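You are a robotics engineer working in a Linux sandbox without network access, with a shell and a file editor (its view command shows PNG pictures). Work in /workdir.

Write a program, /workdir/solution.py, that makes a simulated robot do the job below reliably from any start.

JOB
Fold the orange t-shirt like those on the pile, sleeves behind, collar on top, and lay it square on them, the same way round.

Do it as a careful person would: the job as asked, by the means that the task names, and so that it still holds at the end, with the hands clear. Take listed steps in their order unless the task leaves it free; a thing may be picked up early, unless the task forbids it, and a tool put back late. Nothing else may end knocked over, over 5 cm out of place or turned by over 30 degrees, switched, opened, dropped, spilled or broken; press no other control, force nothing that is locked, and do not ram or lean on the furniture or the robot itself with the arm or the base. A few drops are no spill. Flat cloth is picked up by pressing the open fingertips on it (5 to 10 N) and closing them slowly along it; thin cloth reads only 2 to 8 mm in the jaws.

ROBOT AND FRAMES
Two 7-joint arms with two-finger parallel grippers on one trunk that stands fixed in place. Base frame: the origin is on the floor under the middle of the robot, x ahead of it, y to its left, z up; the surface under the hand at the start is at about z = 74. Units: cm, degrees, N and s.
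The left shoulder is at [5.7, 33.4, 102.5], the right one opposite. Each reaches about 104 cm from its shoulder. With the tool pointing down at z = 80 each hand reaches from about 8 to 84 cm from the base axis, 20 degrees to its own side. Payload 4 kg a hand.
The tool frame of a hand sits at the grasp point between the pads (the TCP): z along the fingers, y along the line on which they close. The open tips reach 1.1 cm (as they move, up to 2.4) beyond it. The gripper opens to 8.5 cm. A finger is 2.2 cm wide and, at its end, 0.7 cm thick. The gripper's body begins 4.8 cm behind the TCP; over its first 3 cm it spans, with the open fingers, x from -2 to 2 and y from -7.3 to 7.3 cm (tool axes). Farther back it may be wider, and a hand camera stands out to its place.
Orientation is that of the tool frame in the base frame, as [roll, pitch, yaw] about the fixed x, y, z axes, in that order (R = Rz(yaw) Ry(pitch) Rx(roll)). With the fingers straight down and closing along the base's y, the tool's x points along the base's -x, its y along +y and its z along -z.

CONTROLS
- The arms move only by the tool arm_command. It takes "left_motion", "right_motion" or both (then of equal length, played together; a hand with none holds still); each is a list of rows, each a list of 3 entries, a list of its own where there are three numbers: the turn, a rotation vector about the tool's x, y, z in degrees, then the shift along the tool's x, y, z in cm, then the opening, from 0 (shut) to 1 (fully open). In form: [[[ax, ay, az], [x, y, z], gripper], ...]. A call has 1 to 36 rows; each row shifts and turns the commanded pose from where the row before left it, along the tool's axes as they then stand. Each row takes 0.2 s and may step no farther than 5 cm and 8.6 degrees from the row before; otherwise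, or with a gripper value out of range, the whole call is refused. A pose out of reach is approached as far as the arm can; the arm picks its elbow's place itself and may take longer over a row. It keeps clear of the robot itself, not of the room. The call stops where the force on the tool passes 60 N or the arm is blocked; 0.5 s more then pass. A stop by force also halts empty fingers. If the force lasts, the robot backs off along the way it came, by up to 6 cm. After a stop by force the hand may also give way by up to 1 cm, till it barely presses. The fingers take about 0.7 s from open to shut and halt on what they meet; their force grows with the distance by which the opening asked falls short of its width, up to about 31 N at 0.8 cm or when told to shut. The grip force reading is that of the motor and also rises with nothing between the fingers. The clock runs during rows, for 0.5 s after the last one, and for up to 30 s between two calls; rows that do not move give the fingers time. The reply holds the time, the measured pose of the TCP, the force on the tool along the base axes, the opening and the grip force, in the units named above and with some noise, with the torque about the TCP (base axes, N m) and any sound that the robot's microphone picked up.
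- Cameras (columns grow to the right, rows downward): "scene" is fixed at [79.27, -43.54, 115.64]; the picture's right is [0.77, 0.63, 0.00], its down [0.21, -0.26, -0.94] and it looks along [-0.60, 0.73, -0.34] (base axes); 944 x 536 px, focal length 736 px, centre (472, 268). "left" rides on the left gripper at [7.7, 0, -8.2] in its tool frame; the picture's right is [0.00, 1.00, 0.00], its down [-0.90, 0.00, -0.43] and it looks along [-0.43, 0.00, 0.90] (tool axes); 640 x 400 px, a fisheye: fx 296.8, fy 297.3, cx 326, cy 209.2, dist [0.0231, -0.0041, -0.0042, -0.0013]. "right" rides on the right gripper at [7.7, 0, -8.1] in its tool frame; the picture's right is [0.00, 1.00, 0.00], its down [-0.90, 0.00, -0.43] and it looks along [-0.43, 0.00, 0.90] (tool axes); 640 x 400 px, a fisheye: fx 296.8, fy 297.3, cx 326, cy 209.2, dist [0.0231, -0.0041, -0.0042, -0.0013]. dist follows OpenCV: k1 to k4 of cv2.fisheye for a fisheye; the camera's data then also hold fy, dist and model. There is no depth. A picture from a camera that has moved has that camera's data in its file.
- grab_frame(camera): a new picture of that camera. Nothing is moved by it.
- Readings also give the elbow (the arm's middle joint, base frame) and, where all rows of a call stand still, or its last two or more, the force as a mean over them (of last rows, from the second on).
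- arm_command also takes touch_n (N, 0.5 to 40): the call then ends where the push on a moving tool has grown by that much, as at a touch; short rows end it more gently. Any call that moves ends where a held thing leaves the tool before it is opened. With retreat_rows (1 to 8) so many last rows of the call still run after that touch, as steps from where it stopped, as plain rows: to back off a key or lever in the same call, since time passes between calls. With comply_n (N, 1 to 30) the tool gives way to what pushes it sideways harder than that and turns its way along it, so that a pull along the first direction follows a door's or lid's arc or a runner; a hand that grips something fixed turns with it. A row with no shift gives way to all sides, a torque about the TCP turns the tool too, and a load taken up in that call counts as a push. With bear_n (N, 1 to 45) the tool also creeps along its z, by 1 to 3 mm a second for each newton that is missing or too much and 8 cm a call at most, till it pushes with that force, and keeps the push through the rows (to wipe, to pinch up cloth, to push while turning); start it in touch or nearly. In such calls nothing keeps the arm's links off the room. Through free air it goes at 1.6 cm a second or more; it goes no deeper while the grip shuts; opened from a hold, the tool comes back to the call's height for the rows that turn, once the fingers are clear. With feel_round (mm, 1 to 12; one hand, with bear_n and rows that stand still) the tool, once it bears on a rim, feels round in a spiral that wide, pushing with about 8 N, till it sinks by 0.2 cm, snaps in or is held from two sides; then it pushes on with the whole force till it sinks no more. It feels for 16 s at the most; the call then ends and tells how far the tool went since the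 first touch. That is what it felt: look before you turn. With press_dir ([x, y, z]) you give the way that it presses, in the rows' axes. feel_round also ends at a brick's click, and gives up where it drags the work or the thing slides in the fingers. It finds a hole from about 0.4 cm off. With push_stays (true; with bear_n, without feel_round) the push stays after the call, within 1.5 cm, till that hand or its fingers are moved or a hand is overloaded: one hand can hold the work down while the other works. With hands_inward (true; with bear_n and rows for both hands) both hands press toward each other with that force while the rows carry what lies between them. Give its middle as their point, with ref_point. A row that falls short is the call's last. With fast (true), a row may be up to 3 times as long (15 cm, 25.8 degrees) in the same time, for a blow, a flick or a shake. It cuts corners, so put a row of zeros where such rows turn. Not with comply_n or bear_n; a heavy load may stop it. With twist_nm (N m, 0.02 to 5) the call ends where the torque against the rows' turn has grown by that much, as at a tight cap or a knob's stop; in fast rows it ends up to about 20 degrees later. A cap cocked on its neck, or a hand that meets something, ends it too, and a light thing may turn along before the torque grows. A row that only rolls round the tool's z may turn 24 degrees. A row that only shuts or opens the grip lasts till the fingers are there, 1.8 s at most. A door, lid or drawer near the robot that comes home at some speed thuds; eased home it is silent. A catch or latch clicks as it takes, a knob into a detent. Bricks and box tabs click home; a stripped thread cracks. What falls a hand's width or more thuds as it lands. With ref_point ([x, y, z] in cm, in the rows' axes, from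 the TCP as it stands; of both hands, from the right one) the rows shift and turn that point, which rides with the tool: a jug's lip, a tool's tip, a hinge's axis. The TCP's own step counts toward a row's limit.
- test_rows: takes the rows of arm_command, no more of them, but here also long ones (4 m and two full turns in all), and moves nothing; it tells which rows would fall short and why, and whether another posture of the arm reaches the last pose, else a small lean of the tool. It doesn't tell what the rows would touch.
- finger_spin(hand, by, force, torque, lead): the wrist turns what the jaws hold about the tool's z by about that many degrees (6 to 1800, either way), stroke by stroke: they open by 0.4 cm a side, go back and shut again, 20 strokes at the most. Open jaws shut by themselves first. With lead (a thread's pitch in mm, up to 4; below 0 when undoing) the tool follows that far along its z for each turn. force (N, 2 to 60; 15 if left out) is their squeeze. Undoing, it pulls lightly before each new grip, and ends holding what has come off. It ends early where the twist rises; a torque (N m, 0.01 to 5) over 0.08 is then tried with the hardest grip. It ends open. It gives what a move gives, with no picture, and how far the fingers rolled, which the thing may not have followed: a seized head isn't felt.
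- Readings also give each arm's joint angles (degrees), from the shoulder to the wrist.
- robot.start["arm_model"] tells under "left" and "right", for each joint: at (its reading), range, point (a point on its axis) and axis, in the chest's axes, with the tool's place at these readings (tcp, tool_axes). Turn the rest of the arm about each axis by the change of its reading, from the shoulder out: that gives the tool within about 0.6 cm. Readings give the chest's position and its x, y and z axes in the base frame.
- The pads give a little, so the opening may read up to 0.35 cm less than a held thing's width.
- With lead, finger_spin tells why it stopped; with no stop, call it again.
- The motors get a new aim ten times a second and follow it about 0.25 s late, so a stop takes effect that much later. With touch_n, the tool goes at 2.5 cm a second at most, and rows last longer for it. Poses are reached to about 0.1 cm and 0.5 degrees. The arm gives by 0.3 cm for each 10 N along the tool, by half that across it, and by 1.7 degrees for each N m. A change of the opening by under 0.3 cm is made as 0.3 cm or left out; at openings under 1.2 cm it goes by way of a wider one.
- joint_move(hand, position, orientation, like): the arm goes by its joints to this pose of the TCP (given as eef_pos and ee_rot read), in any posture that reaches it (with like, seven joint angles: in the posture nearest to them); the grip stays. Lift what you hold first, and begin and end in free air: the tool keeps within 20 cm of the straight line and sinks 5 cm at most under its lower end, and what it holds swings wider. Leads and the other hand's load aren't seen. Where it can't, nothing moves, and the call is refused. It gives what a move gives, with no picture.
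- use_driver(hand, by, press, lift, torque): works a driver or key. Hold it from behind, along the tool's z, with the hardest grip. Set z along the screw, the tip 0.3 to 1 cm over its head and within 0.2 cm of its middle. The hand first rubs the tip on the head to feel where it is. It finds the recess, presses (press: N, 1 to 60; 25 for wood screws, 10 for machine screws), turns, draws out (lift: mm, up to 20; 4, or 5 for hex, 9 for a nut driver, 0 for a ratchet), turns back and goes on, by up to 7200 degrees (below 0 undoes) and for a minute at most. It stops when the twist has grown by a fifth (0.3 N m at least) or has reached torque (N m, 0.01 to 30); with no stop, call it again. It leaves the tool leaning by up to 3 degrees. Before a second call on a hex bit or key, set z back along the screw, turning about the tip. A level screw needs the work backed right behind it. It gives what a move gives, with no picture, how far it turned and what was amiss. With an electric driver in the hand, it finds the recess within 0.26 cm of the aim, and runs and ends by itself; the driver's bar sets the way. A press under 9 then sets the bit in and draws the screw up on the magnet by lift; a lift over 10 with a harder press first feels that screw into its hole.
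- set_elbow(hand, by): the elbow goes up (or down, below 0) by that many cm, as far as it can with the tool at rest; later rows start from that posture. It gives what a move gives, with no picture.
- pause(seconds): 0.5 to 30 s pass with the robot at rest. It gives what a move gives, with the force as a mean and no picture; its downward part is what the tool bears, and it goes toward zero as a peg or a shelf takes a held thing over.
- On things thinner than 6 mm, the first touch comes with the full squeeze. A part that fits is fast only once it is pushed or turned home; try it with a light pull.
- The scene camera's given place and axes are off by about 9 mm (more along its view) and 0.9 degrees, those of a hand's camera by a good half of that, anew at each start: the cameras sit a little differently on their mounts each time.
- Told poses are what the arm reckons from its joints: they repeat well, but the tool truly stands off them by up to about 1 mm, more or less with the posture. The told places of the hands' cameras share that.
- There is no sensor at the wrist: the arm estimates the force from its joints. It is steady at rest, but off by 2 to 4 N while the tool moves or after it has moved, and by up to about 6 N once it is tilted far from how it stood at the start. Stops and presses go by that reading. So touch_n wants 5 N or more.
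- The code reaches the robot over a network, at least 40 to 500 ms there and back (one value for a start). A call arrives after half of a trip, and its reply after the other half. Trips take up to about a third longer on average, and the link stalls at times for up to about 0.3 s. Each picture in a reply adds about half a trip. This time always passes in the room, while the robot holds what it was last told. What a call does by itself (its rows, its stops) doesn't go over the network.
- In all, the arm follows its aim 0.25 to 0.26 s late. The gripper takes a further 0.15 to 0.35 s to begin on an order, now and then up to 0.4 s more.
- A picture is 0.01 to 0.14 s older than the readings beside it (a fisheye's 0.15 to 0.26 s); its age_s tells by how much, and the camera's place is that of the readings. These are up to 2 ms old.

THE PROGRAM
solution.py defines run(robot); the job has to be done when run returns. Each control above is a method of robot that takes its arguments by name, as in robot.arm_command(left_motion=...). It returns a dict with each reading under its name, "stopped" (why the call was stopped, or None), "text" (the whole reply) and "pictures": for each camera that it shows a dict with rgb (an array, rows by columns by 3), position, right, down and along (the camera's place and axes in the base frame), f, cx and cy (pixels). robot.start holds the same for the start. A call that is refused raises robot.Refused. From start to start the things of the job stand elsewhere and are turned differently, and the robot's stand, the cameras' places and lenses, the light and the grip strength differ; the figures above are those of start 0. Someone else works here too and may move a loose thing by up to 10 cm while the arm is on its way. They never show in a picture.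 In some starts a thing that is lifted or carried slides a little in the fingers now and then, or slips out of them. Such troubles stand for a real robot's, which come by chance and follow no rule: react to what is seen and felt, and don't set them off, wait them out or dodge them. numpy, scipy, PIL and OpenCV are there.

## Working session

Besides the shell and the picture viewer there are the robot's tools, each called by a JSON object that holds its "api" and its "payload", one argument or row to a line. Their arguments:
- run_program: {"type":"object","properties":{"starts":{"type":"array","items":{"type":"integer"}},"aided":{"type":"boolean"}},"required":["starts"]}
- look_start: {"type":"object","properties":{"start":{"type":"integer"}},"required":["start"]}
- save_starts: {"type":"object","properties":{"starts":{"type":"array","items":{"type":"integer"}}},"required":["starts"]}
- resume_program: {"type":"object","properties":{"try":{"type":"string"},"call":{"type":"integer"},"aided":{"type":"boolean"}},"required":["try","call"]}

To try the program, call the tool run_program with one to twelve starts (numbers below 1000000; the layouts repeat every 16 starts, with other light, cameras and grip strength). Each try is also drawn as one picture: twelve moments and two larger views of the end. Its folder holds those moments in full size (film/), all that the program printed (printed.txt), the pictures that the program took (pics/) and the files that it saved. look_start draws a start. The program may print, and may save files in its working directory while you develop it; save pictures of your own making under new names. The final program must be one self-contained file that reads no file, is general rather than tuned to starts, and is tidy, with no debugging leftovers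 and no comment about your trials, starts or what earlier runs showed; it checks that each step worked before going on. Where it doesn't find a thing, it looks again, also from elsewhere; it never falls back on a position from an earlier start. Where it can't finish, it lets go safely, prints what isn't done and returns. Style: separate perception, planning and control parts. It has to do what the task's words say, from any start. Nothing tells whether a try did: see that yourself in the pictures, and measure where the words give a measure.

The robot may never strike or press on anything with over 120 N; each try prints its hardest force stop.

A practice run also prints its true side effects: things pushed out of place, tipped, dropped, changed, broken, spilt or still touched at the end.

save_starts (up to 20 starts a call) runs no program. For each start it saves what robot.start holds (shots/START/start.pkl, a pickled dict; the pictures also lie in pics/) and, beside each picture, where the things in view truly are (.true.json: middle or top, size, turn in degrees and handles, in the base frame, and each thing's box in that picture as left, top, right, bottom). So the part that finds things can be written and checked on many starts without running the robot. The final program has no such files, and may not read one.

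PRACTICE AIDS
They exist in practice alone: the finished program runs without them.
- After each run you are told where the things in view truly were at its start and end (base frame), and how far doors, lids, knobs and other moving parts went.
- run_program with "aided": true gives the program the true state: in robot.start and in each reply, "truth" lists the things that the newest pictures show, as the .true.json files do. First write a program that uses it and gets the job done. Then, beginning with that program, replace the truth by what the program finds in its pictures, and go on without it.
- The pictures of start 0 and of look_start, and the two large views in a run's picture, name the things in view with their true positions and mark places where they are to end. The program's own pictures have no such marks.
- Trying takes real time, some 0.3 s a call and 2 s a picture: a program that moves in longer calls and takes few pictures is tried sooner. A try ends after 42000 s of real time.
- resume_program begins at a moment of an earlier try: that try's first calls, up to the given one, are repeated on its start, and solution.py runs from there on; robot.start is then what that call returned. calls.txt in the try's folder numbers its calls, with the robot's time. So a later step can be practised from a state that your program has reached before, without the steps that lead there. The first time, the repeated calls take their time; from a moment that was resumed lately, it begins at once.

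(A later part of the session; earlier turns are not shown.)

{"api": "resume_program", "payload": {
  "try": "031_start27010",
  "call": 67,
  "aided": true
}}

```text
start 27010: the program ran to its end; ended at 198 s after 8 calls; force stops 0; side effects: none; picture: runs/042_start27010/film.png
truly, at the start (base frame, cm): orange t-shirt middle [38.0, -4.5, 74.9], its own corners (two of the hem, then the upper outer ends) [[40.8, -2.9, 74.8], [48.5, 4.9, 75.6], [46.0, -27.0, 74.1], [48.1, 2.2, 74.8]], the middle of its top edge [50.4, -1.4, 74.2], 46% lying open; folded orange t-shirt middle [71.8, -11.9, 77.1], turned -71.0 degrees; h letter block middle [53.6, -38.0, 77.1], turned -99.0 degrees; o letter block middle [45.8, -38.0, 77.1], turned -109.0 degrees; folded orange t-shirt middle [72.6, -11.0, 75.0], turned -73.0 degrees; w letter block middle [38.0, -38.0, 77.1], turned -88.0 degrees; e letter block middle [53.6, -45.5, 77.1], turned -95.0 degrees; r letter block middle [45.8, -45.5, 77.1], turned 83.0 degrees; p letter block middle [38.0, -45.5, 77.1], turned -75.0 degrees; e letter block middle [53.6, -53.0, 77.1], turned -83.0 degrees; r letter block middle [45.8, -53.0, 77.1], turned -82.0 degrees; stepped sign base middle [64.0, -53.0, 78.1], turned -90.0 degrees
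truly, at the end (base frame, cm): orange t-shirt middle [70.7, -12.2, 79.5], its own corners (two of the hem, then the upper outer ends) [[77.2, -5.3, 79.1], [80.9, -16.1, 78.8], [75.0, -8.5, 80.8], [75.0, -12.9, 78.6]], the middle of its top edge [81.4, -7.1, 78.3], 30% lying open; folded orange t-shirt middle [71.8, -11.9, 77.1], turned -71.0 degrees; folded orange t-shirt middle [72.6, -11.0, 75.0], turned -73.0 degrees; h letter block middle [53.6, -38.0, 77.1], turned -99.0 degrees; o letter block middle [45.8, -38.0, 77.1], turned -109.0 degrees; e letter block middle [53.6, -45.5, 77.1], turned -95.0 degrees; r letter block middle [45.8, -45.5, 77.1], turned 83.0 degrees; w letter block middle [38.0, -38.0, 77.1], turned -88.0 degrees; stepped sign base middle [64.0, -53.0, 78.1], turned -90.0 degrees; e letter block middle [53.6, -53.0, 77.1], turned -83.0 degrees; p letter block middle [38.0, -45.5, 77.1], turned -75.0 degrees; r letter block middle [45.8, -53.0, 77.1], turned -82.0 degrees; leaflet middle [85.9, -53.0, 87.3], turned -90.0 degrees; e letter block middle [38.0, -53.0, 77.1], turned 96.0 degrees; t letter block middle [53.6, -60.5, 77.1], turned -92.0 degrees
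[0.84, 0.56] 4.700000000000017
hung [-1.4,1.8,-20.0] [-3.4,-0.6,-18.3] [7.5,-0.7,-19.7] [0.64, 0.4]
end [-1.2,19.1,-1.9] [-4.4,15.9,-1.0] [7.1,15.6,-1.3] [0.64, 0.4]
```

{"api": "resume_program", "payload": {
  "try": "034_start250766",
  "call": 67,
  "aided": true
}}

```text
start 250766: the program ran to its end; ended at 163 s after 8 calls; force stops 0; side effects: none; picture: runs/043_start250766/film.png
truly, at the start (base frame, cm): orange t-shirt middle [39.2, 2.9, 74.9], its own corners (two of the hem, then the upper outer ends) [[41.9, 4.7, 74.8], [49.2, 12.9, 75.6], [48.5, -19.0, 74.1], [48.9, 10.2, 74.8]], the middle of its top edge [51.4, 6.7, 74.2], 46% lying open; h letter block middle [53.6, -38.0, 77.1], turned -99.0 degrees; o letter block middle [45.8, -38.0, 77.1], turned -109.0 degrees; w letter block middle [38.0, -38.0, 77.1], turned -88.0 degrees; e letter block middle [53.6, -45.5, 77.1], turned -95.0 degrees; r letter block middle [45.8, -45.5, 77.1], turned 83.0 degrees; p letter block middle [38.0, -45.5, 77.1], turned -75.0 degrees; folded orange t-shirt middle [72.4, -7.4, 77.1], turned -114.0 degrees; folded orange t-shirt middle [73.3, -7.0, 75.0], turned -117.0 degrees; r letter block middle [45.8, -53.0, 77.1], turned -82.0 degrees; e letter block middle [53.6, -53.0, 77.1], turned -83.0 degrees; e letter block middle [38.0, -53.0, 77.1], turned 96.0 degrees; stepped sign base middle [64.0, -53.0, 78.1], turned -90.0 degrees; yellow bar towel middle [70.6, 50.1, 74.4], its own corners [[65.9, 68.7, 74.1], [73.0, 55.1, 74.3], [72.6, 42.0, 74.3], [65.7, 62.0, 74.2]], 44% lying open
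truly, at the end (base frame, cm): orange t-shirt middle [72.1, -6.9, 79.4], its own corners (two of the hem, then the upper outer ends) [[82.3, -7.0, 79.3], [77.4, -16.2, 78.6], [77.9, -5.1, 80.4], [75.5, -12.1, 78.7]], the middle of its top edge [82.9, -10.6, 78.3], 29% lying open; folded orange t-shirt middle [72.4, -7.4, 77.1], turned -114.0 degrees; folded orange t-shirt middle [73.3, -7.0, 75.0], turned -117.0 degrees
[0.79, 0.76] 3.9000000000000057
hung [-2.3,2.3,-19.8] [-4.2,-0.4,-18.9] [5.0,-0.6,-18.8] [0.65, 0.65]
end [-1.3,19.1,-1.8] [-4.3,17.0,-0.9] [6.1,16.3,-1.6] [0.65, 0.65]
```

```bash
cd /workdir && cat src/[a-d]_*.py > solution.py && cmp solution.py dev/final_031.py && echo same && wc -l src/*.py && cat src/c_plan.py
```

```text
same
  225 src/a_base.py
  420 src/b_see.py
  194 src/c_plan.py
  273 src/d_control.py
 1112 total


# ---------------------------------------------------------------- planning

def over(xy, height, yaw, grip=0.0, lean=(0, 0)):
    """A pose at some height over the table."""
    return Pose(np.array(xy, float), TABLE + height, yaw, grip, np.array(lean, float))


def hanging(length, pull):
    """The span and the height of a length of cloth that rises from the table.
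    pull is the level force at its foot, in lengths of its own weight."""
    return pull * np.arcsinh(length / pull), np.hypot(length, pull) - pull


def swung(frame, point, fold, angle, lowest):
    """The place and height of a held point, swung a little slack about the line a = fold."""
    radius = point[0] - fold
    across, up = radius * heading(angle)
    return frame.at(fold + across * (1 if angle <= 90 else 0.85), point[1]), max(lowest, 0.9 * abs(up))


def pinches(poses):
    """The poses, raised by as much as their lean lowers a finger's edge."""
    return {hand: pose.shifted(up=0.7 * abs(np.sin(np.radians(pose.lean @ heading(pose.yaw)))))
            for hand, pose in poses.items()}


def fold_width(pile):
    """How far apart the side folds are to be; the pile's rounded edges lie outside its top."""
    return pile.width + 0.8


def workplace(table, pile):
    """Where the back of the neck is to lie: the near sleeve on the table, the far fold clear of the pile."""
    x = min(table.near + SLEEVE_TIP[0] + 1, pile.corners[:, 0].min() - pile.width / 2 - 2.3)
    return Frame(np.array([x, max(table.right + 3, -20)]), LAY_DIRECTION)


@dataclass
class Carry:
    """Cloth is pinched by both hands, carried and let go."""
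    grips: dict                 # {hand: pose}, with the fingers open on the cloth
    way: list                   # [{hand: pose}]
    away: np.ndarray            # how the opening fingers draw off
    stride: float = 3.5         # the longest row
    thickness: float = EMPTY    # the least that the jaws read with all the layers in them
    flips: tuple = (0, 180)     # the turns of the hands that will do as well
    free: np.ndarray = None     # the direction in which the hands may lean


class Planner:
    """Turns what was seen into poses that the arms can reach."""

    def __init__(self, arms):
        self.arms = arms

    def eased(self, poses, free=None):
        return {hand: self.arms[hand].eased(pose, free) for hand, pose in poses.items()}

    def abreast(self, poses, outward):
        """Reachable poses for hands side by side. The right one reaches farther;
        it leans outward, which keeps its finger tips level, and the left one with it."""
        right = self.arms["right"].eased(poses["right"], outward)
        left = poses["left"]
        left = replace(left, lean=left.lean + outward * ((right.lean - poses["right"].lean) @ outward))
        return {"left": self.arms["left"].eased(left, left_of(outward)), "right": right}

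    def survey(self, offset):
        """Views of the whole table with the hands turned three ways."""
        return [self.eased({hand: over([x, y + offset + sign * apart], height, sign * yaw, 1, (ahead, sign * out))
                            for hand, sign in SIGN.items()})
                for x, y, apart, height, yaw, ahead, out in
                ((38, 0, 20, 30, 90, 0, -18), (55, -6, 12, 32, 180, 22, 0), (40, -3, 16, 33, 270, 0, 0))]

    def shirt_views(self, centre, now):
        """Views from either side of a place, with the hands turned as they are now."""
        return [self.eased({hand: over(centre + [x, y + 15 * sign], 33, now[hand].yaw, 1)
                            for hand, sign in SIGN.items()})
                for x, y in ((0, 0), (-7, -6), (3, 8))]

    def pile_views(self, pile, now):
        """Views of the pile with the cameras ahead of the hands."""
        return [self.eased({hand: over(pile.frame.origin + [x, y + 13 * sign], height,
                                       wrapped(180 * sign, now[hand].yaw), 1, (22, 0))
                            for hand, sign in SIGN.items()})
                for x, y, height in ((-14, 0, 27), (-18, 6, 32), (-18, -6, 32))]

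    def lay_out(self, heap, table, pile):
        """Hangs the shirt by one sleeve and one hem corner, draws it flat onto
        the table, face down, and folds the held side in."""
        place = workplace(table, pile)
        hem = Frame(heap.hem.origin, wrapped(heap.hem.angle, place.angle))
        sleeve = Frame(heap.sleeve, hem.angle + 16)
        grips = {"left": over(hem.at(-1.7, -3.25), 1.1, hem.angle, 0.4),
                 "right": over(sleeve.at(-0.3, 0.5), 0.1, sleeve.angle + 92, 0.4)}
        held = {"left": HEM_CORNER - [1.2, 2.2], "right": SLEEVE_TIP - [1.4, 0]}
        taut = {"left": np.zeros(2), "right": -0.2 * place.ahead}
        slant = 9.7  # the shirt is drawn square to the line between the held points
        draw, free_sleeve = place.turned(slant).right, place.at(-SLEEVE_TIP[0], SLEEVE_TIP[1])

        def drawn(laid, lift=0.0):
            """The hands when so much of the shirt lies on the table; till the sleeve
            is down they keep back, and then they drag it straight."""
            poses = {}
            for hand, point in held.items():
                aloft = (place.at(*point) - free_sleeve) @ draw - laid
                span, height = hanging(aloft, max(0.45 * laid, 1e-3))
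                behind = np.interp(laid, [0, 9, 12, 25], [3, 10.5, 10.5, 0])
                poses[hand] = over(place.at(*point) + taut[hand] + draw * (span - aloft - behind),
                                   height + lift, place.angle + slant * (1 - laid / 30))
            return self.eased(poses)

        def folded(angle):
            return self.eased({hand: over(*swung(place, point, fold_width(pile) / 2, angle, 1.3), place.angle)
                               .shifted(taut[hand] * (1 - angle / 180)) for hand, point in held.items()})

        raised = {"left": grips["left"].shifted(up=7, grip=0), "right": grips["right"].shifted(up=5, grip=0)}
        hung = drawn(0, lift=2)
        halfway = self.eased({hand: raised[hand].toward(hung[hand], 0.5).shifted([3, 0], 4) for hand in HANDS})
        way = [raised, halfway, hung]
        way += [drawn(laid) for laid in (0, 1, 2, 4, 6, 9, 12, 16, 20, 25)]
        way += [folded(angle) for angle in (60, 90, 120, 150, 180)]
        return Carry(grips, way, -place.right)

    def fold_side(self, sheet, table, pile):
        """Folds the near side in by its sleeve and its hem corner, a little
        farther at the hem, which will then be hidden under the chest."""
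        frame, half = sheet.frame, fold_width(pile) / 2
        corner = frame.local(sheet.near.crossing(sheet.hem)) + [0.6, -2]
        sleeve = frame.local(sheet.shape.tip(frame.angle + 90)) + [0.6, 0.4]
        overhang = max(0, table.near + 1.7 - frame.at(*sleeve)[0])
        sleeve += overhang * np.array([1, 0.2])
        grips = self.eased({"left": over(frame.at(*corner), 0.1, frame.angle, 0.4),
                            "right": over(frame.at(*sleeve), 0.1, frame.angle, 0.4)}, frame.ahead)
        held = {"left": corner + [0.4, 0], "right": sleeve + [0.7, 0]}
        fold = -half + 0.5 * (sheet.sides(20)[1] - half)
        folds = {"left": fold + 1.2, "right": fold}
        way = [self.eased({hand: over(*swung(frame, point, folds[hand], angle, 1.6), frame.angle)
                           for hand, point in held.items()}, frame.ahead)
               for angle in (15, 45, 70, 90, 120, 150, 180)]
        return Carry(pinches(grips), way, frame.right, stride=3.0, free=frame.ahead)

    def fold_in_half(self, strip, table, pile):
        """Draws the strip taut by its hem and takes that over the sleeves to the shoulders."""
        frame = strip.frame
        inset, end = 1.6, 6.0  # how far the pinches are from the hem, and at last from the neck
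        near, far = strip.sides(strip.length - 2)
        apart = (far - near) / 2 - 1.8
        start = {}
        for hand, sign in SIGN.items():
            a = (near + far) / 2 - sign * apart
            start[hand] = np.array([a, strip.shape.extent(frame.turned(90), -a - 0.5, -a + 0.5) - inset])
        slant = np.clip(start["right"][1] - start["left"][1], -2, 2)
        goal = {hand: np.array([start[hand][0], end - 0.15 * sign * slant]) for hand, sign in SIGN.items()}
        span = strip.length - inset - end
        slack = np.clip(HEM_CORNER[1] + 0.2 - strip.length, 0, 3)

        def at(share, height, grip=0.0):
            return self.abreast({hand: over(frame.at(*(start[hand] * (1 - share) + share * goal[hand])), height,
                                            frame.angle + 90 + sign * 10 * (1 - share), grip,
                                            sign * (5 * frame.right - 8 * share * frame.ahead))
                                 for hand, sign in SIGN.items()}, frame.right)

        way = [at(-slack / span, 1.8)]
        way += [at((1 - np.cos(angle)) / 2, max(2.8, 0.44 * span * np.sin(angle)))
                for angle in np.radians([35, 60, 90, 120, 150, 170, 180])]
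        return Carry(pinches(at(0, 0.1, 0.58)), way, -frame.ahead, thickness=0.22, flips=(0,), free=frame.ahead)

    def stack(self, parcel, table, pile):
        """Hangs the parcel by its fold and draws it onto the pile from behind, face up, the collar trailing."""
        box, top = parcel.box, pile.top - TABLE
        fold = Frame(box.frame.at(0, -box.length / 2), wrapped(box.frame.angle + 180, LAY_DIRECTION))
        goal = Frame(pile.frame.at(0, 0.25 - box.length / 2), wrapped(pile.frame.angle))

        def at(frame, b, height, grip=0.0, lean=0.0):
            return {hand: over(frame.at(-sign * (box.width / 2 - 2.3), b), height, frame.angle + 90, grip,
                               8 * sign * frame.right + lean * frame.ahead) for hand, sign in SIGN.items()}

        def lifted(b, height, share):
            frame = Frame(fold.at(0, -b), fold.angle + share * (LAY_DIRECTION - 25 - fold.angle))
            return self.eased(at(frame, 0, height), fold.ahead)

        def draped(b, height):
            return self.eased(at(goal, b, top + height, lean=np.interp(height, [4, 18], [22, 9])), goal.ahead)

        length = box.length
        way = [lifted(*point) for point in ((1, 3, 0), (3, 11, 0.15), (8, 19, 0.5), (13, length + top + 1, 1))]
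        way += [draped(length - 2, length + 1.5)]
        way += [draped(length + 2.5, length + 1)] * 7  # a rest, till the parcel hangs still
        way += [draped(length + 1, length - 1.5), draped(length - 3, length - 3.5), draped(length - 9, 14.5),
                draped(7, 9), draped(3.7, 4.8), draped(2.4, 2.6)]
        grips = self.eased(at(fold, -1.2, 0.15, 0.5), fold.ahead)
        return Carry(pinches(grips), way, -1.5 * goal.ahead, stride=2.8, thickness=0.35, flips=(0,), free=goal.ahead)
```

```bash
cd /workdir && cat src/d_*.py; ls dev
```

```text
# ----------------------------------------------------------------- control

def choose_posture(arm, path, flips):
    """The flip of the hand (0 or 180) and the first posture with which the
    arm keeps farthest from its joints' ends along a path."""
    poses = [path[0]]
    for goal in path[1:]:
        start, count = poses[-1], (steps_between(poses[-1], goal, 5.0) + 1) // 2
        poses += [start.toward(goal, (k + 1) / count) for k in range(count)]
    best = None
    for flip, swivel in product(flips, (-10, -35, 15)):
        first = joints = arm.posture(poses[0].shifted(yaw=poses[0].yaw + flip), swivel)
        score = np.inf
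        for pose in poses:
            joints = arm.solve(joints, pose.shifted(yaw=pose.yaw + flip))
            score = min(score, arm.slack(joints) - 0.03 * abs(np.degrees(joints[2]) + 15))
        if best is None or score > best[0] + 0.5:
            best = score, flip, first
    return best[1:]


def elbow_room(poses):
    """The shift of the left hand, and against it of the right one, that parts hands which are close."""
    gap = poses["left"].xy - poses["right"].xy
    return unit(gap) * np.clip(25 - np.linalg.norm(gap), 0, 7)


class Body:
    """Moves the two hands and takes their pictures."""

    def __init__(self, robot):
        self.robot = robot
        self.reading = robot.start
        self.arms = {hand: Arm(robot.start, hand) for hand in HANDS}
        self.pose = {hand: Pose.from_reading(robot.start, hand) for hand in HANDS}
        self.flip = dict.fromkeys(HANDS, 0)
        self.mounts = dict.fromkeys(HANDS, np.zeros(6))

    def holds(self, thickness=EMPTY):
        return all(self.reading[hand + "_width"] > thickness for hand in HANDS)

    def barred(self):
        """Whether something other than slipping cloth stopped the last move."""
        return bool(self.reading["stopped"]) and "left the tool" not in self.reading["stopped"]

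    def measured(self, hand, like):
        pose = Pose.from_reading(self.reading, hand, like.yaw + self.flip[hand], like.grip)
        return pose.shifted(yaw=pose.yaw - self.flip[hand])

    def nearest(self, way):
        """Which point of a way the hands are closest to."""
        return int(np.argmin([sum(np.linalg.norm(poses[hand].tip - self.pose[hand].tip) for hand in HANDS)
                              for poses in way]))

    def rows(self, way, stride):
        """Each hand's rows for a list of {hand: pose}."""
        rows = {hand: [] for hand in HANDS}
        for starts, goals in zip([self.pose] + way, way):
            count = max(steps_between(starts[hand], goals[hand], stride) for hand in HANDS)
            for hand in HANDS:
                poses = [starts[hand].toward(goals[hand], k / count) for k in range(count + 1)]
                poses = [pose.shifted(yaw=pose.yaw + self.flip[hand]) for pose in poses]
                rows[hand] += [[np.degrees(turn_vector(here.axes.T @ there.axes)).tolist(),
                                (here.axes.T @ (there.tcp - here.tcp)).tolist(),
                                float(np.clip(there.grip, 0, 1))] for here, there in zip(poses, poses[1:])]
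        return rows

    def move(self, way, stride=4.5, **options):
        """Runs through a list of {hand: pose}; tells whether the hands arrived."""
        rows = self.rows(way + way[-1:], stride)
        for first in range(0, len(rows["left"]), 36):
            self.reading = self.robot.arm_command(
                **{hand + "_motion": rows[hand][first:first + 36] for hand in HANDS}, **options)
            if self.reading["stopped"] or "out of reach" in self.reading["text"]:
                break
        self.pose, arrived = dict(way[-1]), True
        for hand, goal in way[-1].items():
            real = self.measured(hand, goal)
            if self.reading["stopped"] or np.linalg.norm(real.tip - goal.tip) > 1.0 or abs(real.yaw - goal.yaw) > 4:
                self.pose[hand], arrived = real, False
        return arrived

    def go(self, way, stride=4.5):
        require(self.move(way, stride), "the hands could not go their way")

    def go_round(self, goals):
        """Goes to the goals by a way on which the hands keep clear of each other."""
        middle = {hand: self.pose[hand].toward(goals[hand], 0.5) for hand in HANDS}
        room = max(elbow_room(self.pose), elbow_room(goals), key=np.linalg.norm)
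        height = max(pose.z for pose in middle.values())
        self.go([{hand: self.arms[hand].eased(replace(middle[hand].shifted(sign * room), z=height))
                  for hand, sign in SIGN.items()}, goals])

    def prepare(self, way, flips):
        """Brings the hands to the start of a way, in postures that suit the rest of it."""
        waiting, refusals = list(HANDS), 0
        while waiting:
            hand = waiting.pop(0)
            pose = way[0][hand]
            flip, joints = choose_posture(self.arms[hand], [poses[hand] for poses in way], flips)
            turn = Rotation.from_matrix(pose.shifted(yaw=pose.yaw + flip).axes)
            try:
                self.reading = self.robot.joint_move(
                    hand=hand, position=pose.tcp.tolist(), like=np.degrees(joints).tolist(),
                    orientation=turn.as_euler("xyz", degrees=True).tolist())
            except self.robot.Refused:
                refusals += 1
                require(refusals < 3, f"the {hand} hand finds no way to its work")
                waiting.append(hand)
                continue
            self.flip[hand] = flip
            self.pose[hand] = pose.shifted(grip=self.pose[hand].grip)
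            if self.reading["stopped"]:
                self.pose[hand] = self.measured(hand, self.pose[hand])

    def photos(self):
        """A photo from each hand, once both have come to rest."""
        self.move([self.pose])
        return [Photo(hand, self.robot.grab_frame(camera=hand)["pictures"][hand], self.mounts[hand])
                for hand in HANDS]

    def approach(self, carry):
        """Brings the open hands over their pinches."""
        stand, hover = {}, {}
        for hand, sign in SIGN.items():
            arm, now, grip = self.arms[hand], self.pose[hand], carry.grips[hand]
            stand[hand] = arm.eased(Pose(now.xy, now.z, grip.yaw, 1), carry.free)
            hover[hand] = arm.eased(grip.shifted(0.3 * sign * elbow_room(carry.grips), 13, grip=1), carry.free)
        self.prepare([stand, hover, carry.grips] + carry.way, carry.flips)
        self.go_round(hover)

    def pinch(self, grips, thickness):
        """Presses the open fingers on the cloth and shuts them; tells whether both hands hold enough of it."""
        self.go([{hand: pose.shifted(up=4) for hand, pose in grips.items()}] * 2)
        shut = {hand: pose.shifted(grip=0) for hand, pose in grips.items()}
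        return self.move([grips, grips, shut], 2.0) and self.holds(thickness)

    def follow(self, carry):
        """Carries the cloth along its way; tells whether it arrived. Where the way is barred,
        or the cloth slips from a hand before it is nearly there, it is taken back."""
        way, passed, nearly_there = carry.way, 0, False
        while passed < len(way):
            if self.move(way[passed:], carry.stride):
                passed = len(way)
            else:
                passed = max(passed + 1, min(self.nearest(way) + 1, len(way) - 1))
                nearly_there = passed >= len(way) - 2
            if self.barred() or not (self.holds() or nearly_there):
                start = {hand: pose.shifted(up=1.5, grip=0) for hand, pose in carry.grips.items()}
                self.go(way[:passed - 1][::-1] + [start], carry.stride)
                return False
        return True

    def let_go(self, away=0.0, free=None):
        """Opens the fingers a little where they are, then draws them off the cloth and lifts them."""
        loose = {hand: pose.shifted(grip=max(pose.grip, 0.15)) for hand, pose in self.pose.items()}
        steps = ((0.75, 0, 0.3), (1.5, 0, 0.45), (1.9, 0.5, 0.45), (2.2, 1, 0.45), (2.5, 9, 0.45))
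        self.move([loose] + [{hand: self.arms[hand].eased(loose[hand].shifted(out * away, up, grip=grip), free)
                              for hand in HANDS} for out, up, grip in steps])

    def stand_down(self):
        """Lowers what the hands may still hold, lets go of it and lifts them clear."""
        if any(pose.grip < 0.1 for pose in self.pose.values()):
            self.move([{hand: replace(pose, z=min(pose.z, TABLE + 4)) for hand, pose in self.pose.items()}],
                      2.0, touch_n=10)
        if any(pose.z < TABLE + 12 or pose.grip < 0.1 for pose in self.pose.values()):
            self.let_go()


class Job:
    """The steps of the job. Each ends with a look that checks it and gives the next one its start."""

    def __init__(self, robot):
        self.body = Body(robot)
        self.planner = Planner(self.body.arms)
        self.table = self.pile = self.shirt = None

    def look(self, finder, views, photos=()):
        """What the finder makes of the photos; as long as it fails, the next view is added to them."""
        photos, views = list(photos), list(views)
        while True:
            if photos:
                try:
                    return finder(photos)
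                except Trouble:
                    if not views:
                        raise
            self.body.go_round(views.pop(0))
            photos += self.body.photos()

    def look_at_shirt(self, finder, centre, photos=()):
        self.shirt = self.look(lambda taken: finder(taken, self.table, self.pile),
                               self.planner.shirt_views(centre, self.body.pose), photos)

    def look_at_pile(self):
        return self.look(lambda taken: find_pile(taken, self.table),
                         self.planner.pile_views(self.pile, self.body.pose))

    def reach(self, finder, plan):
        """Brings the hands over the shirt and gives the plan; looks anew where the shirt was moved meanwhile."""
        for looks_left in (2, 1, 0):
            carry = plan(self.shirt, self.table, self.pile)
            self.body.approach(carry)
            if not (looks_left and has_moved(self.shirt.shape, self.body.photos(), self.table, self.pile)):
                return carry
            self.look_at_shirt(finder, self.shirt.shape.centre)

    def carry(self, finder, plan):
        """Pinches the shirt and carries it as planned. After a miss it looks anew and presses a little harder."""
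        for attempt in range(4):
            if attempt:
                self.body.let_go()
                self.look_at_shirt(finder, self.shirt.shape.centre)
            carry = self.reach(finder, plan)
            grips = {hand: pose.shifted(up=-0.1 * attempt) for hand, pose in carry.grips.items()}
            if self.body.pinch(grips, carry.thickness if attempt < 2 else EMPTY) and self.body.follow(carry):
                self.body.let_go(carry.away, carry.free)
                return
        raise Trouble("the fingers get no hold of the cloth")

    def take_stock(self):
        """Aligns the cameras and finds the table, the pile and the shirt."""
        photos, offsets = [], [0, -9, 9]
        while self.pile is None:
            views = self.planner.survey(offsets.pop(0))
            self.body.prepare(views, (0,))
            for poses in views:
                self.body.go([poses])
                photos += self.body.photos()
            try:
                self.body.mounts = mount_errors(photos)
                self.table = find_table(photos)
                self.pile = find_pile(photos, self.table)
            except Trouble:
                if not offsets:
                    raise
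        self.look_at_shirt(find_heap, workplace(self.table, self.pile).at(-8, 20), photos)

    def lay_flat(self):
        self.carry(find_heap, self.planner.lay_out)
        self.look_at_shirt(find_sheet, workplace(self.table, self.pile).at(0, 20))

    def fold_side(self):
        self.carry(find_sheet, self.planner.fold_side)
        self.look_at_shirt(find_strip, self.shirt.frame.at(0, 20))

    def fold_in_half(self):
        self.carry(find_strip, self.planner.fold_in_half)
        self.pile = self.look_at_pile()
        self.look_at_shirt(find_parcel, self.shirt.frame.at(0, 12))

    def stack(self):
        self.carry(find_parcel, self.planner.stack)
        require(self.look_at_pile().lies_square_on(self.pile), "the shirt does not lie square on the pile")


def run(robot):
    job = Job(robot)
    steps = [("find the shirt and the pile", job.take_stock),
             ("lay the shirt flat and fold its first side in", job.lay_flat),
             ("fold its second side in", job.fold_side),
             ("fold it in half", job.fold_in_half),
             ("lay it square on the pile", job.stack)]
    for number, (_, step) in enumerate(steps):
        try:
            step()
        except (Trouble, ValueError, robot.Refused) as trouble:
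            print(f"Stopped, as {trouble}. Not done: " + "; ".join(name for name, _ in steps[number:]) + ".")
            job.body.stand_down()
            return
    print("The shirt lies folded on the pile.")
brief.sh
chk.py
clear.py
close.py
dbg.py
e1.py
e2.py
e3.py
e4.py
e5.py
e6.py
e7.py
e8.py
e9.py
ends.py
f2.pkl
f2.py
f3.pkl
f3.py
fake.py
fake2.py
fault.py
feat.py
final_031.py
final_before_028.py
fixov.py
kin.py
lib.py
lib2.py
logs.sh
mk.py
mk2.py
mk3.py
off.py
pv.py
r1.py
r2.py
r3.py
r3_base.py
r4.py
r5.py
r6.py
r7.py
r8.py
r9.py
rv.sh
seen.pkl
sheet.py
side.py
stages.py
sum.py
sum2.py
tops.py
tr.py
tune.py
twist.py
view.py
wrap.py
x1.py
x2.py
x3.py
x4.py
x5.py
x6.py
x7.py
y0.py
y1.py
zoom.py
```

```bash
cd /workdir && python3 - <<'E'
p='src/c_plan.py'
s=open(p).read()
old="stride=2.8, thickness=0.35, flips=(0,), free=goal.ahead)"
assert old in s
s=s.replace(old,"stride=1.6, thickness=0.5, flips=(0,), free=goal.ahead)")
open(p,'w').write(s)
E
cat src/[a-d]_*.py > solution.py && diff solution.py dev/final_031.py; (time TURN=6 python3 dev/fake2.py 4 6 11 | grep -v q6) 2>&1 | tail -30; cat dev/off.py; cat dev/side.py; cat dev/tops.py
```

```text
839c839
<         return Carry(pinches(grips), way, -1.5 * goal.ahead, stride=1.6, thickness=0.5, flips=(0,), free=goal.ahead)
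---
>         return Carry(pinches(grips), way, -1.5 * goal.ahead, stride=2.8, thickness=0.35, flips=(0,), free=goal.ahead)
The shirt lies folded on the pile.
4 [ 49. -20.] 23 [0,0]t0 [0,0]t0 | 33 [17,-1]t3 [7,4]t-5 | 45 [8,1]t-0 [-8,-1]t0
The shirt lies folded on the pile.
6 [ 44. -20.] 23 [-1,2]t1 [0,0]t0 | 33 [11,0]t2 [1,2]t-2 | 45 [8,1]t-0 [-8,-1]t0
The shirt lies folded on the pile.
11 [ 52. -20.] 23 [0,0]t0 [0,0]t0 | 33 [21,-1]t4 [11,5]t-7 | 45 [8,1]t-0 [-8,-1]t0

real	0m5.668s
user	0m5.404s
sys	0m0.181s
"""off.py RUN : offline perception on the pictures of a run of the final program; writes top_*.png and one line per start"""
import sys; sys.path.insert(0,'/workdir/dev')
from pv import *
from multiprocessing import Pool
def r1(*v): return str(np.round(np.hstack(v),1).tolist()).replace(' ','')
def save(d,tag,ph,z,c,hx,hy,k=1,lines=()):
    im=(S.TopView(ph,z).rgb*.85).clip(0,255).astype(np.uint8); o=px(np.array(c)+[hx,hy]).round()
    M=np.array([[k,0,-k*o[0]],[0,k,-k*o[1]]],float); im=cv2.warpAffine(im,M,(int(2*hy/S.CELL*k),int(2*hx/S.CELL*k)),flags=cv2.INTER_CUBIC)
    for L in lines: cv2.polylines(im,[((px(L)-o)*k).round().astype(np.int32)],True,(0,255,0),1)
    cv2.imwrite(f'/workdir/runs/{d}/top_{tag}.png',im[...,::-1])
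def one(d):
    P=[p for p in photos(d) if not p.name.startswith('000')]; o=[d.split('start')[1],f'n{len(P)//2}']
    try:
        m=S.mount_errors(P[:6]); [p.remount(m[p.hand]) for p in P]; tb=S.find_table(P[:6]); pile=S.find_pile(P[:6],tb); c=S.workplace(tb,pile).at(0,20); g=lambda i:P[2*i:2*i+2]
        save(d,'h',P[:6],74.8,c,27,32)
        if len(P)==24:
            for t,i in (('a',4),('b',6),('c',9)): save(d,t,g(i),74.8,c,27,32)
            a=S.find_sheet(g(4),tb,pile); b=S.find_strip(g(6),tb,pile); o+=['L',r1(a.length,b.length),'S',r1(b.sides(4),b.sides(40))]
        pile=S.find_pile(g(len(P)//2-4),tb); q=S.find_parcel(g(len(P)//2-3),tb,pile); o+=['P',r1(q.box.frame.angle+90,q.box.width,q.box.length)]
        save(d,'d',P[-2:],79.5,pile.frame.origin,16,16,2.5,[pile.corners]); f=S.find_pile(P[-2:],tb)
        o+=['F',r1(pile.frame.local(f.frame.origin),S.wrapped(f.frame.angle-pile.frame.angle),f.width-pile.width,f.length-pile.length,f.top-pile.top),'miss',r1(np.abs(pile.frame.local(f.corners)-pile.frame.local(pile.corners)).max())]
    except Exception as e: o.append(repr(e))
    return ' '.join(o)+' '+open(f'/workdir/runs/{d}/printed.txt').read().strip()[:200].replace('The shirt lies folded on the pile.','ok')
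if __name__=='__main__':
    ds=sorted((os.path.basename(d) for d in glob.glob(f'/workdir/runs/{sys.argv[1]}_*')),key=lambda d:int(d.split('start')[1]))
    with Pool(4) as p: print('\n'.join(p.map(one,ds)))
import sys; sys.path.insert(0,'/workdir/dev')
from pv import *
from view import tile
ims=[]
for d,h in [a.split(':') for a in sys.argv[1:]]:
    P=[p for p in photos(d) if not p.name.startswith('000')]; m=S.mount_errors(P[:6]); [p.remount(m[p.hand]) for p in P]; tb=S.find_table(P[:6]); pile=S.find_pile(P[16:18],tb)
    p=[q for q in P[-2:] if q.hand==h][0]; rgb=(p.top_view(79.0)[0]*.95).clip(0,255).astype(np.uint8)
    A,B=np.meshgrid(np.arange(-13,13,.05),np.arange(13,-13,-.05)); U=px(pile.frame.at(A,B)).astype(np.float32)
    im=cv2.remap(rgb,U[...,0],U[...,1],cv2.INTER_CUBIC)[...,::-1].copy()
    for a in range(-12,13): cv2.line(im,(260+20*a,150),(260+20*a,156+6*(a%5==0)),(0,255,0),1)
    cv2.putText(im,f'{d[9:]} {h} cam a={pile.frame.local(p.position[:2])[0]:.0f} z={p.position[2]:.0f}',(5,16),0,.55,(255,255,255),1); ims.append(im)
cv2.imwrite('/tmp/a.png',tile(ims,3))
import sys; sys.path.insert(0,'/workdir/dev')
from view import *
import re,os
run,tag=sys.argv[1],sys.argv[2]; n=int(sys.argv[3]) if len(sys.argv)>3 else 4; w=int(sys.argv[4]) if len(sys.argv)>4 else 440
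ds=sorted(glob.glob(f'/workdir/runs/{run}_*'),key=lambda d:int(re.search(r'start(\d+)',d).group(1)))
ims=[]
for i,d in enumerate(ds):
    for t in tag.split(','):
        f=glob.glob(d+f'/**/top_{t}.png',recursive=True)
        im=cv2.imread(f[0]) if f else np.zeros((100,100,3),np.uint8)
        im=cv2.resize(im,(w,int(w*im.shape[0]/im.shape[1])),interpolation=cv2.INTER_AREA); cv2.putText(im,f"{i}:s{re.search(r'start(.*)',d).group(1)} {t}",(25,18),0,.6,(0,0,255),2); ims.append(im)
cv2.imwrite('/tmp/a.png',tile(ims,n))
```

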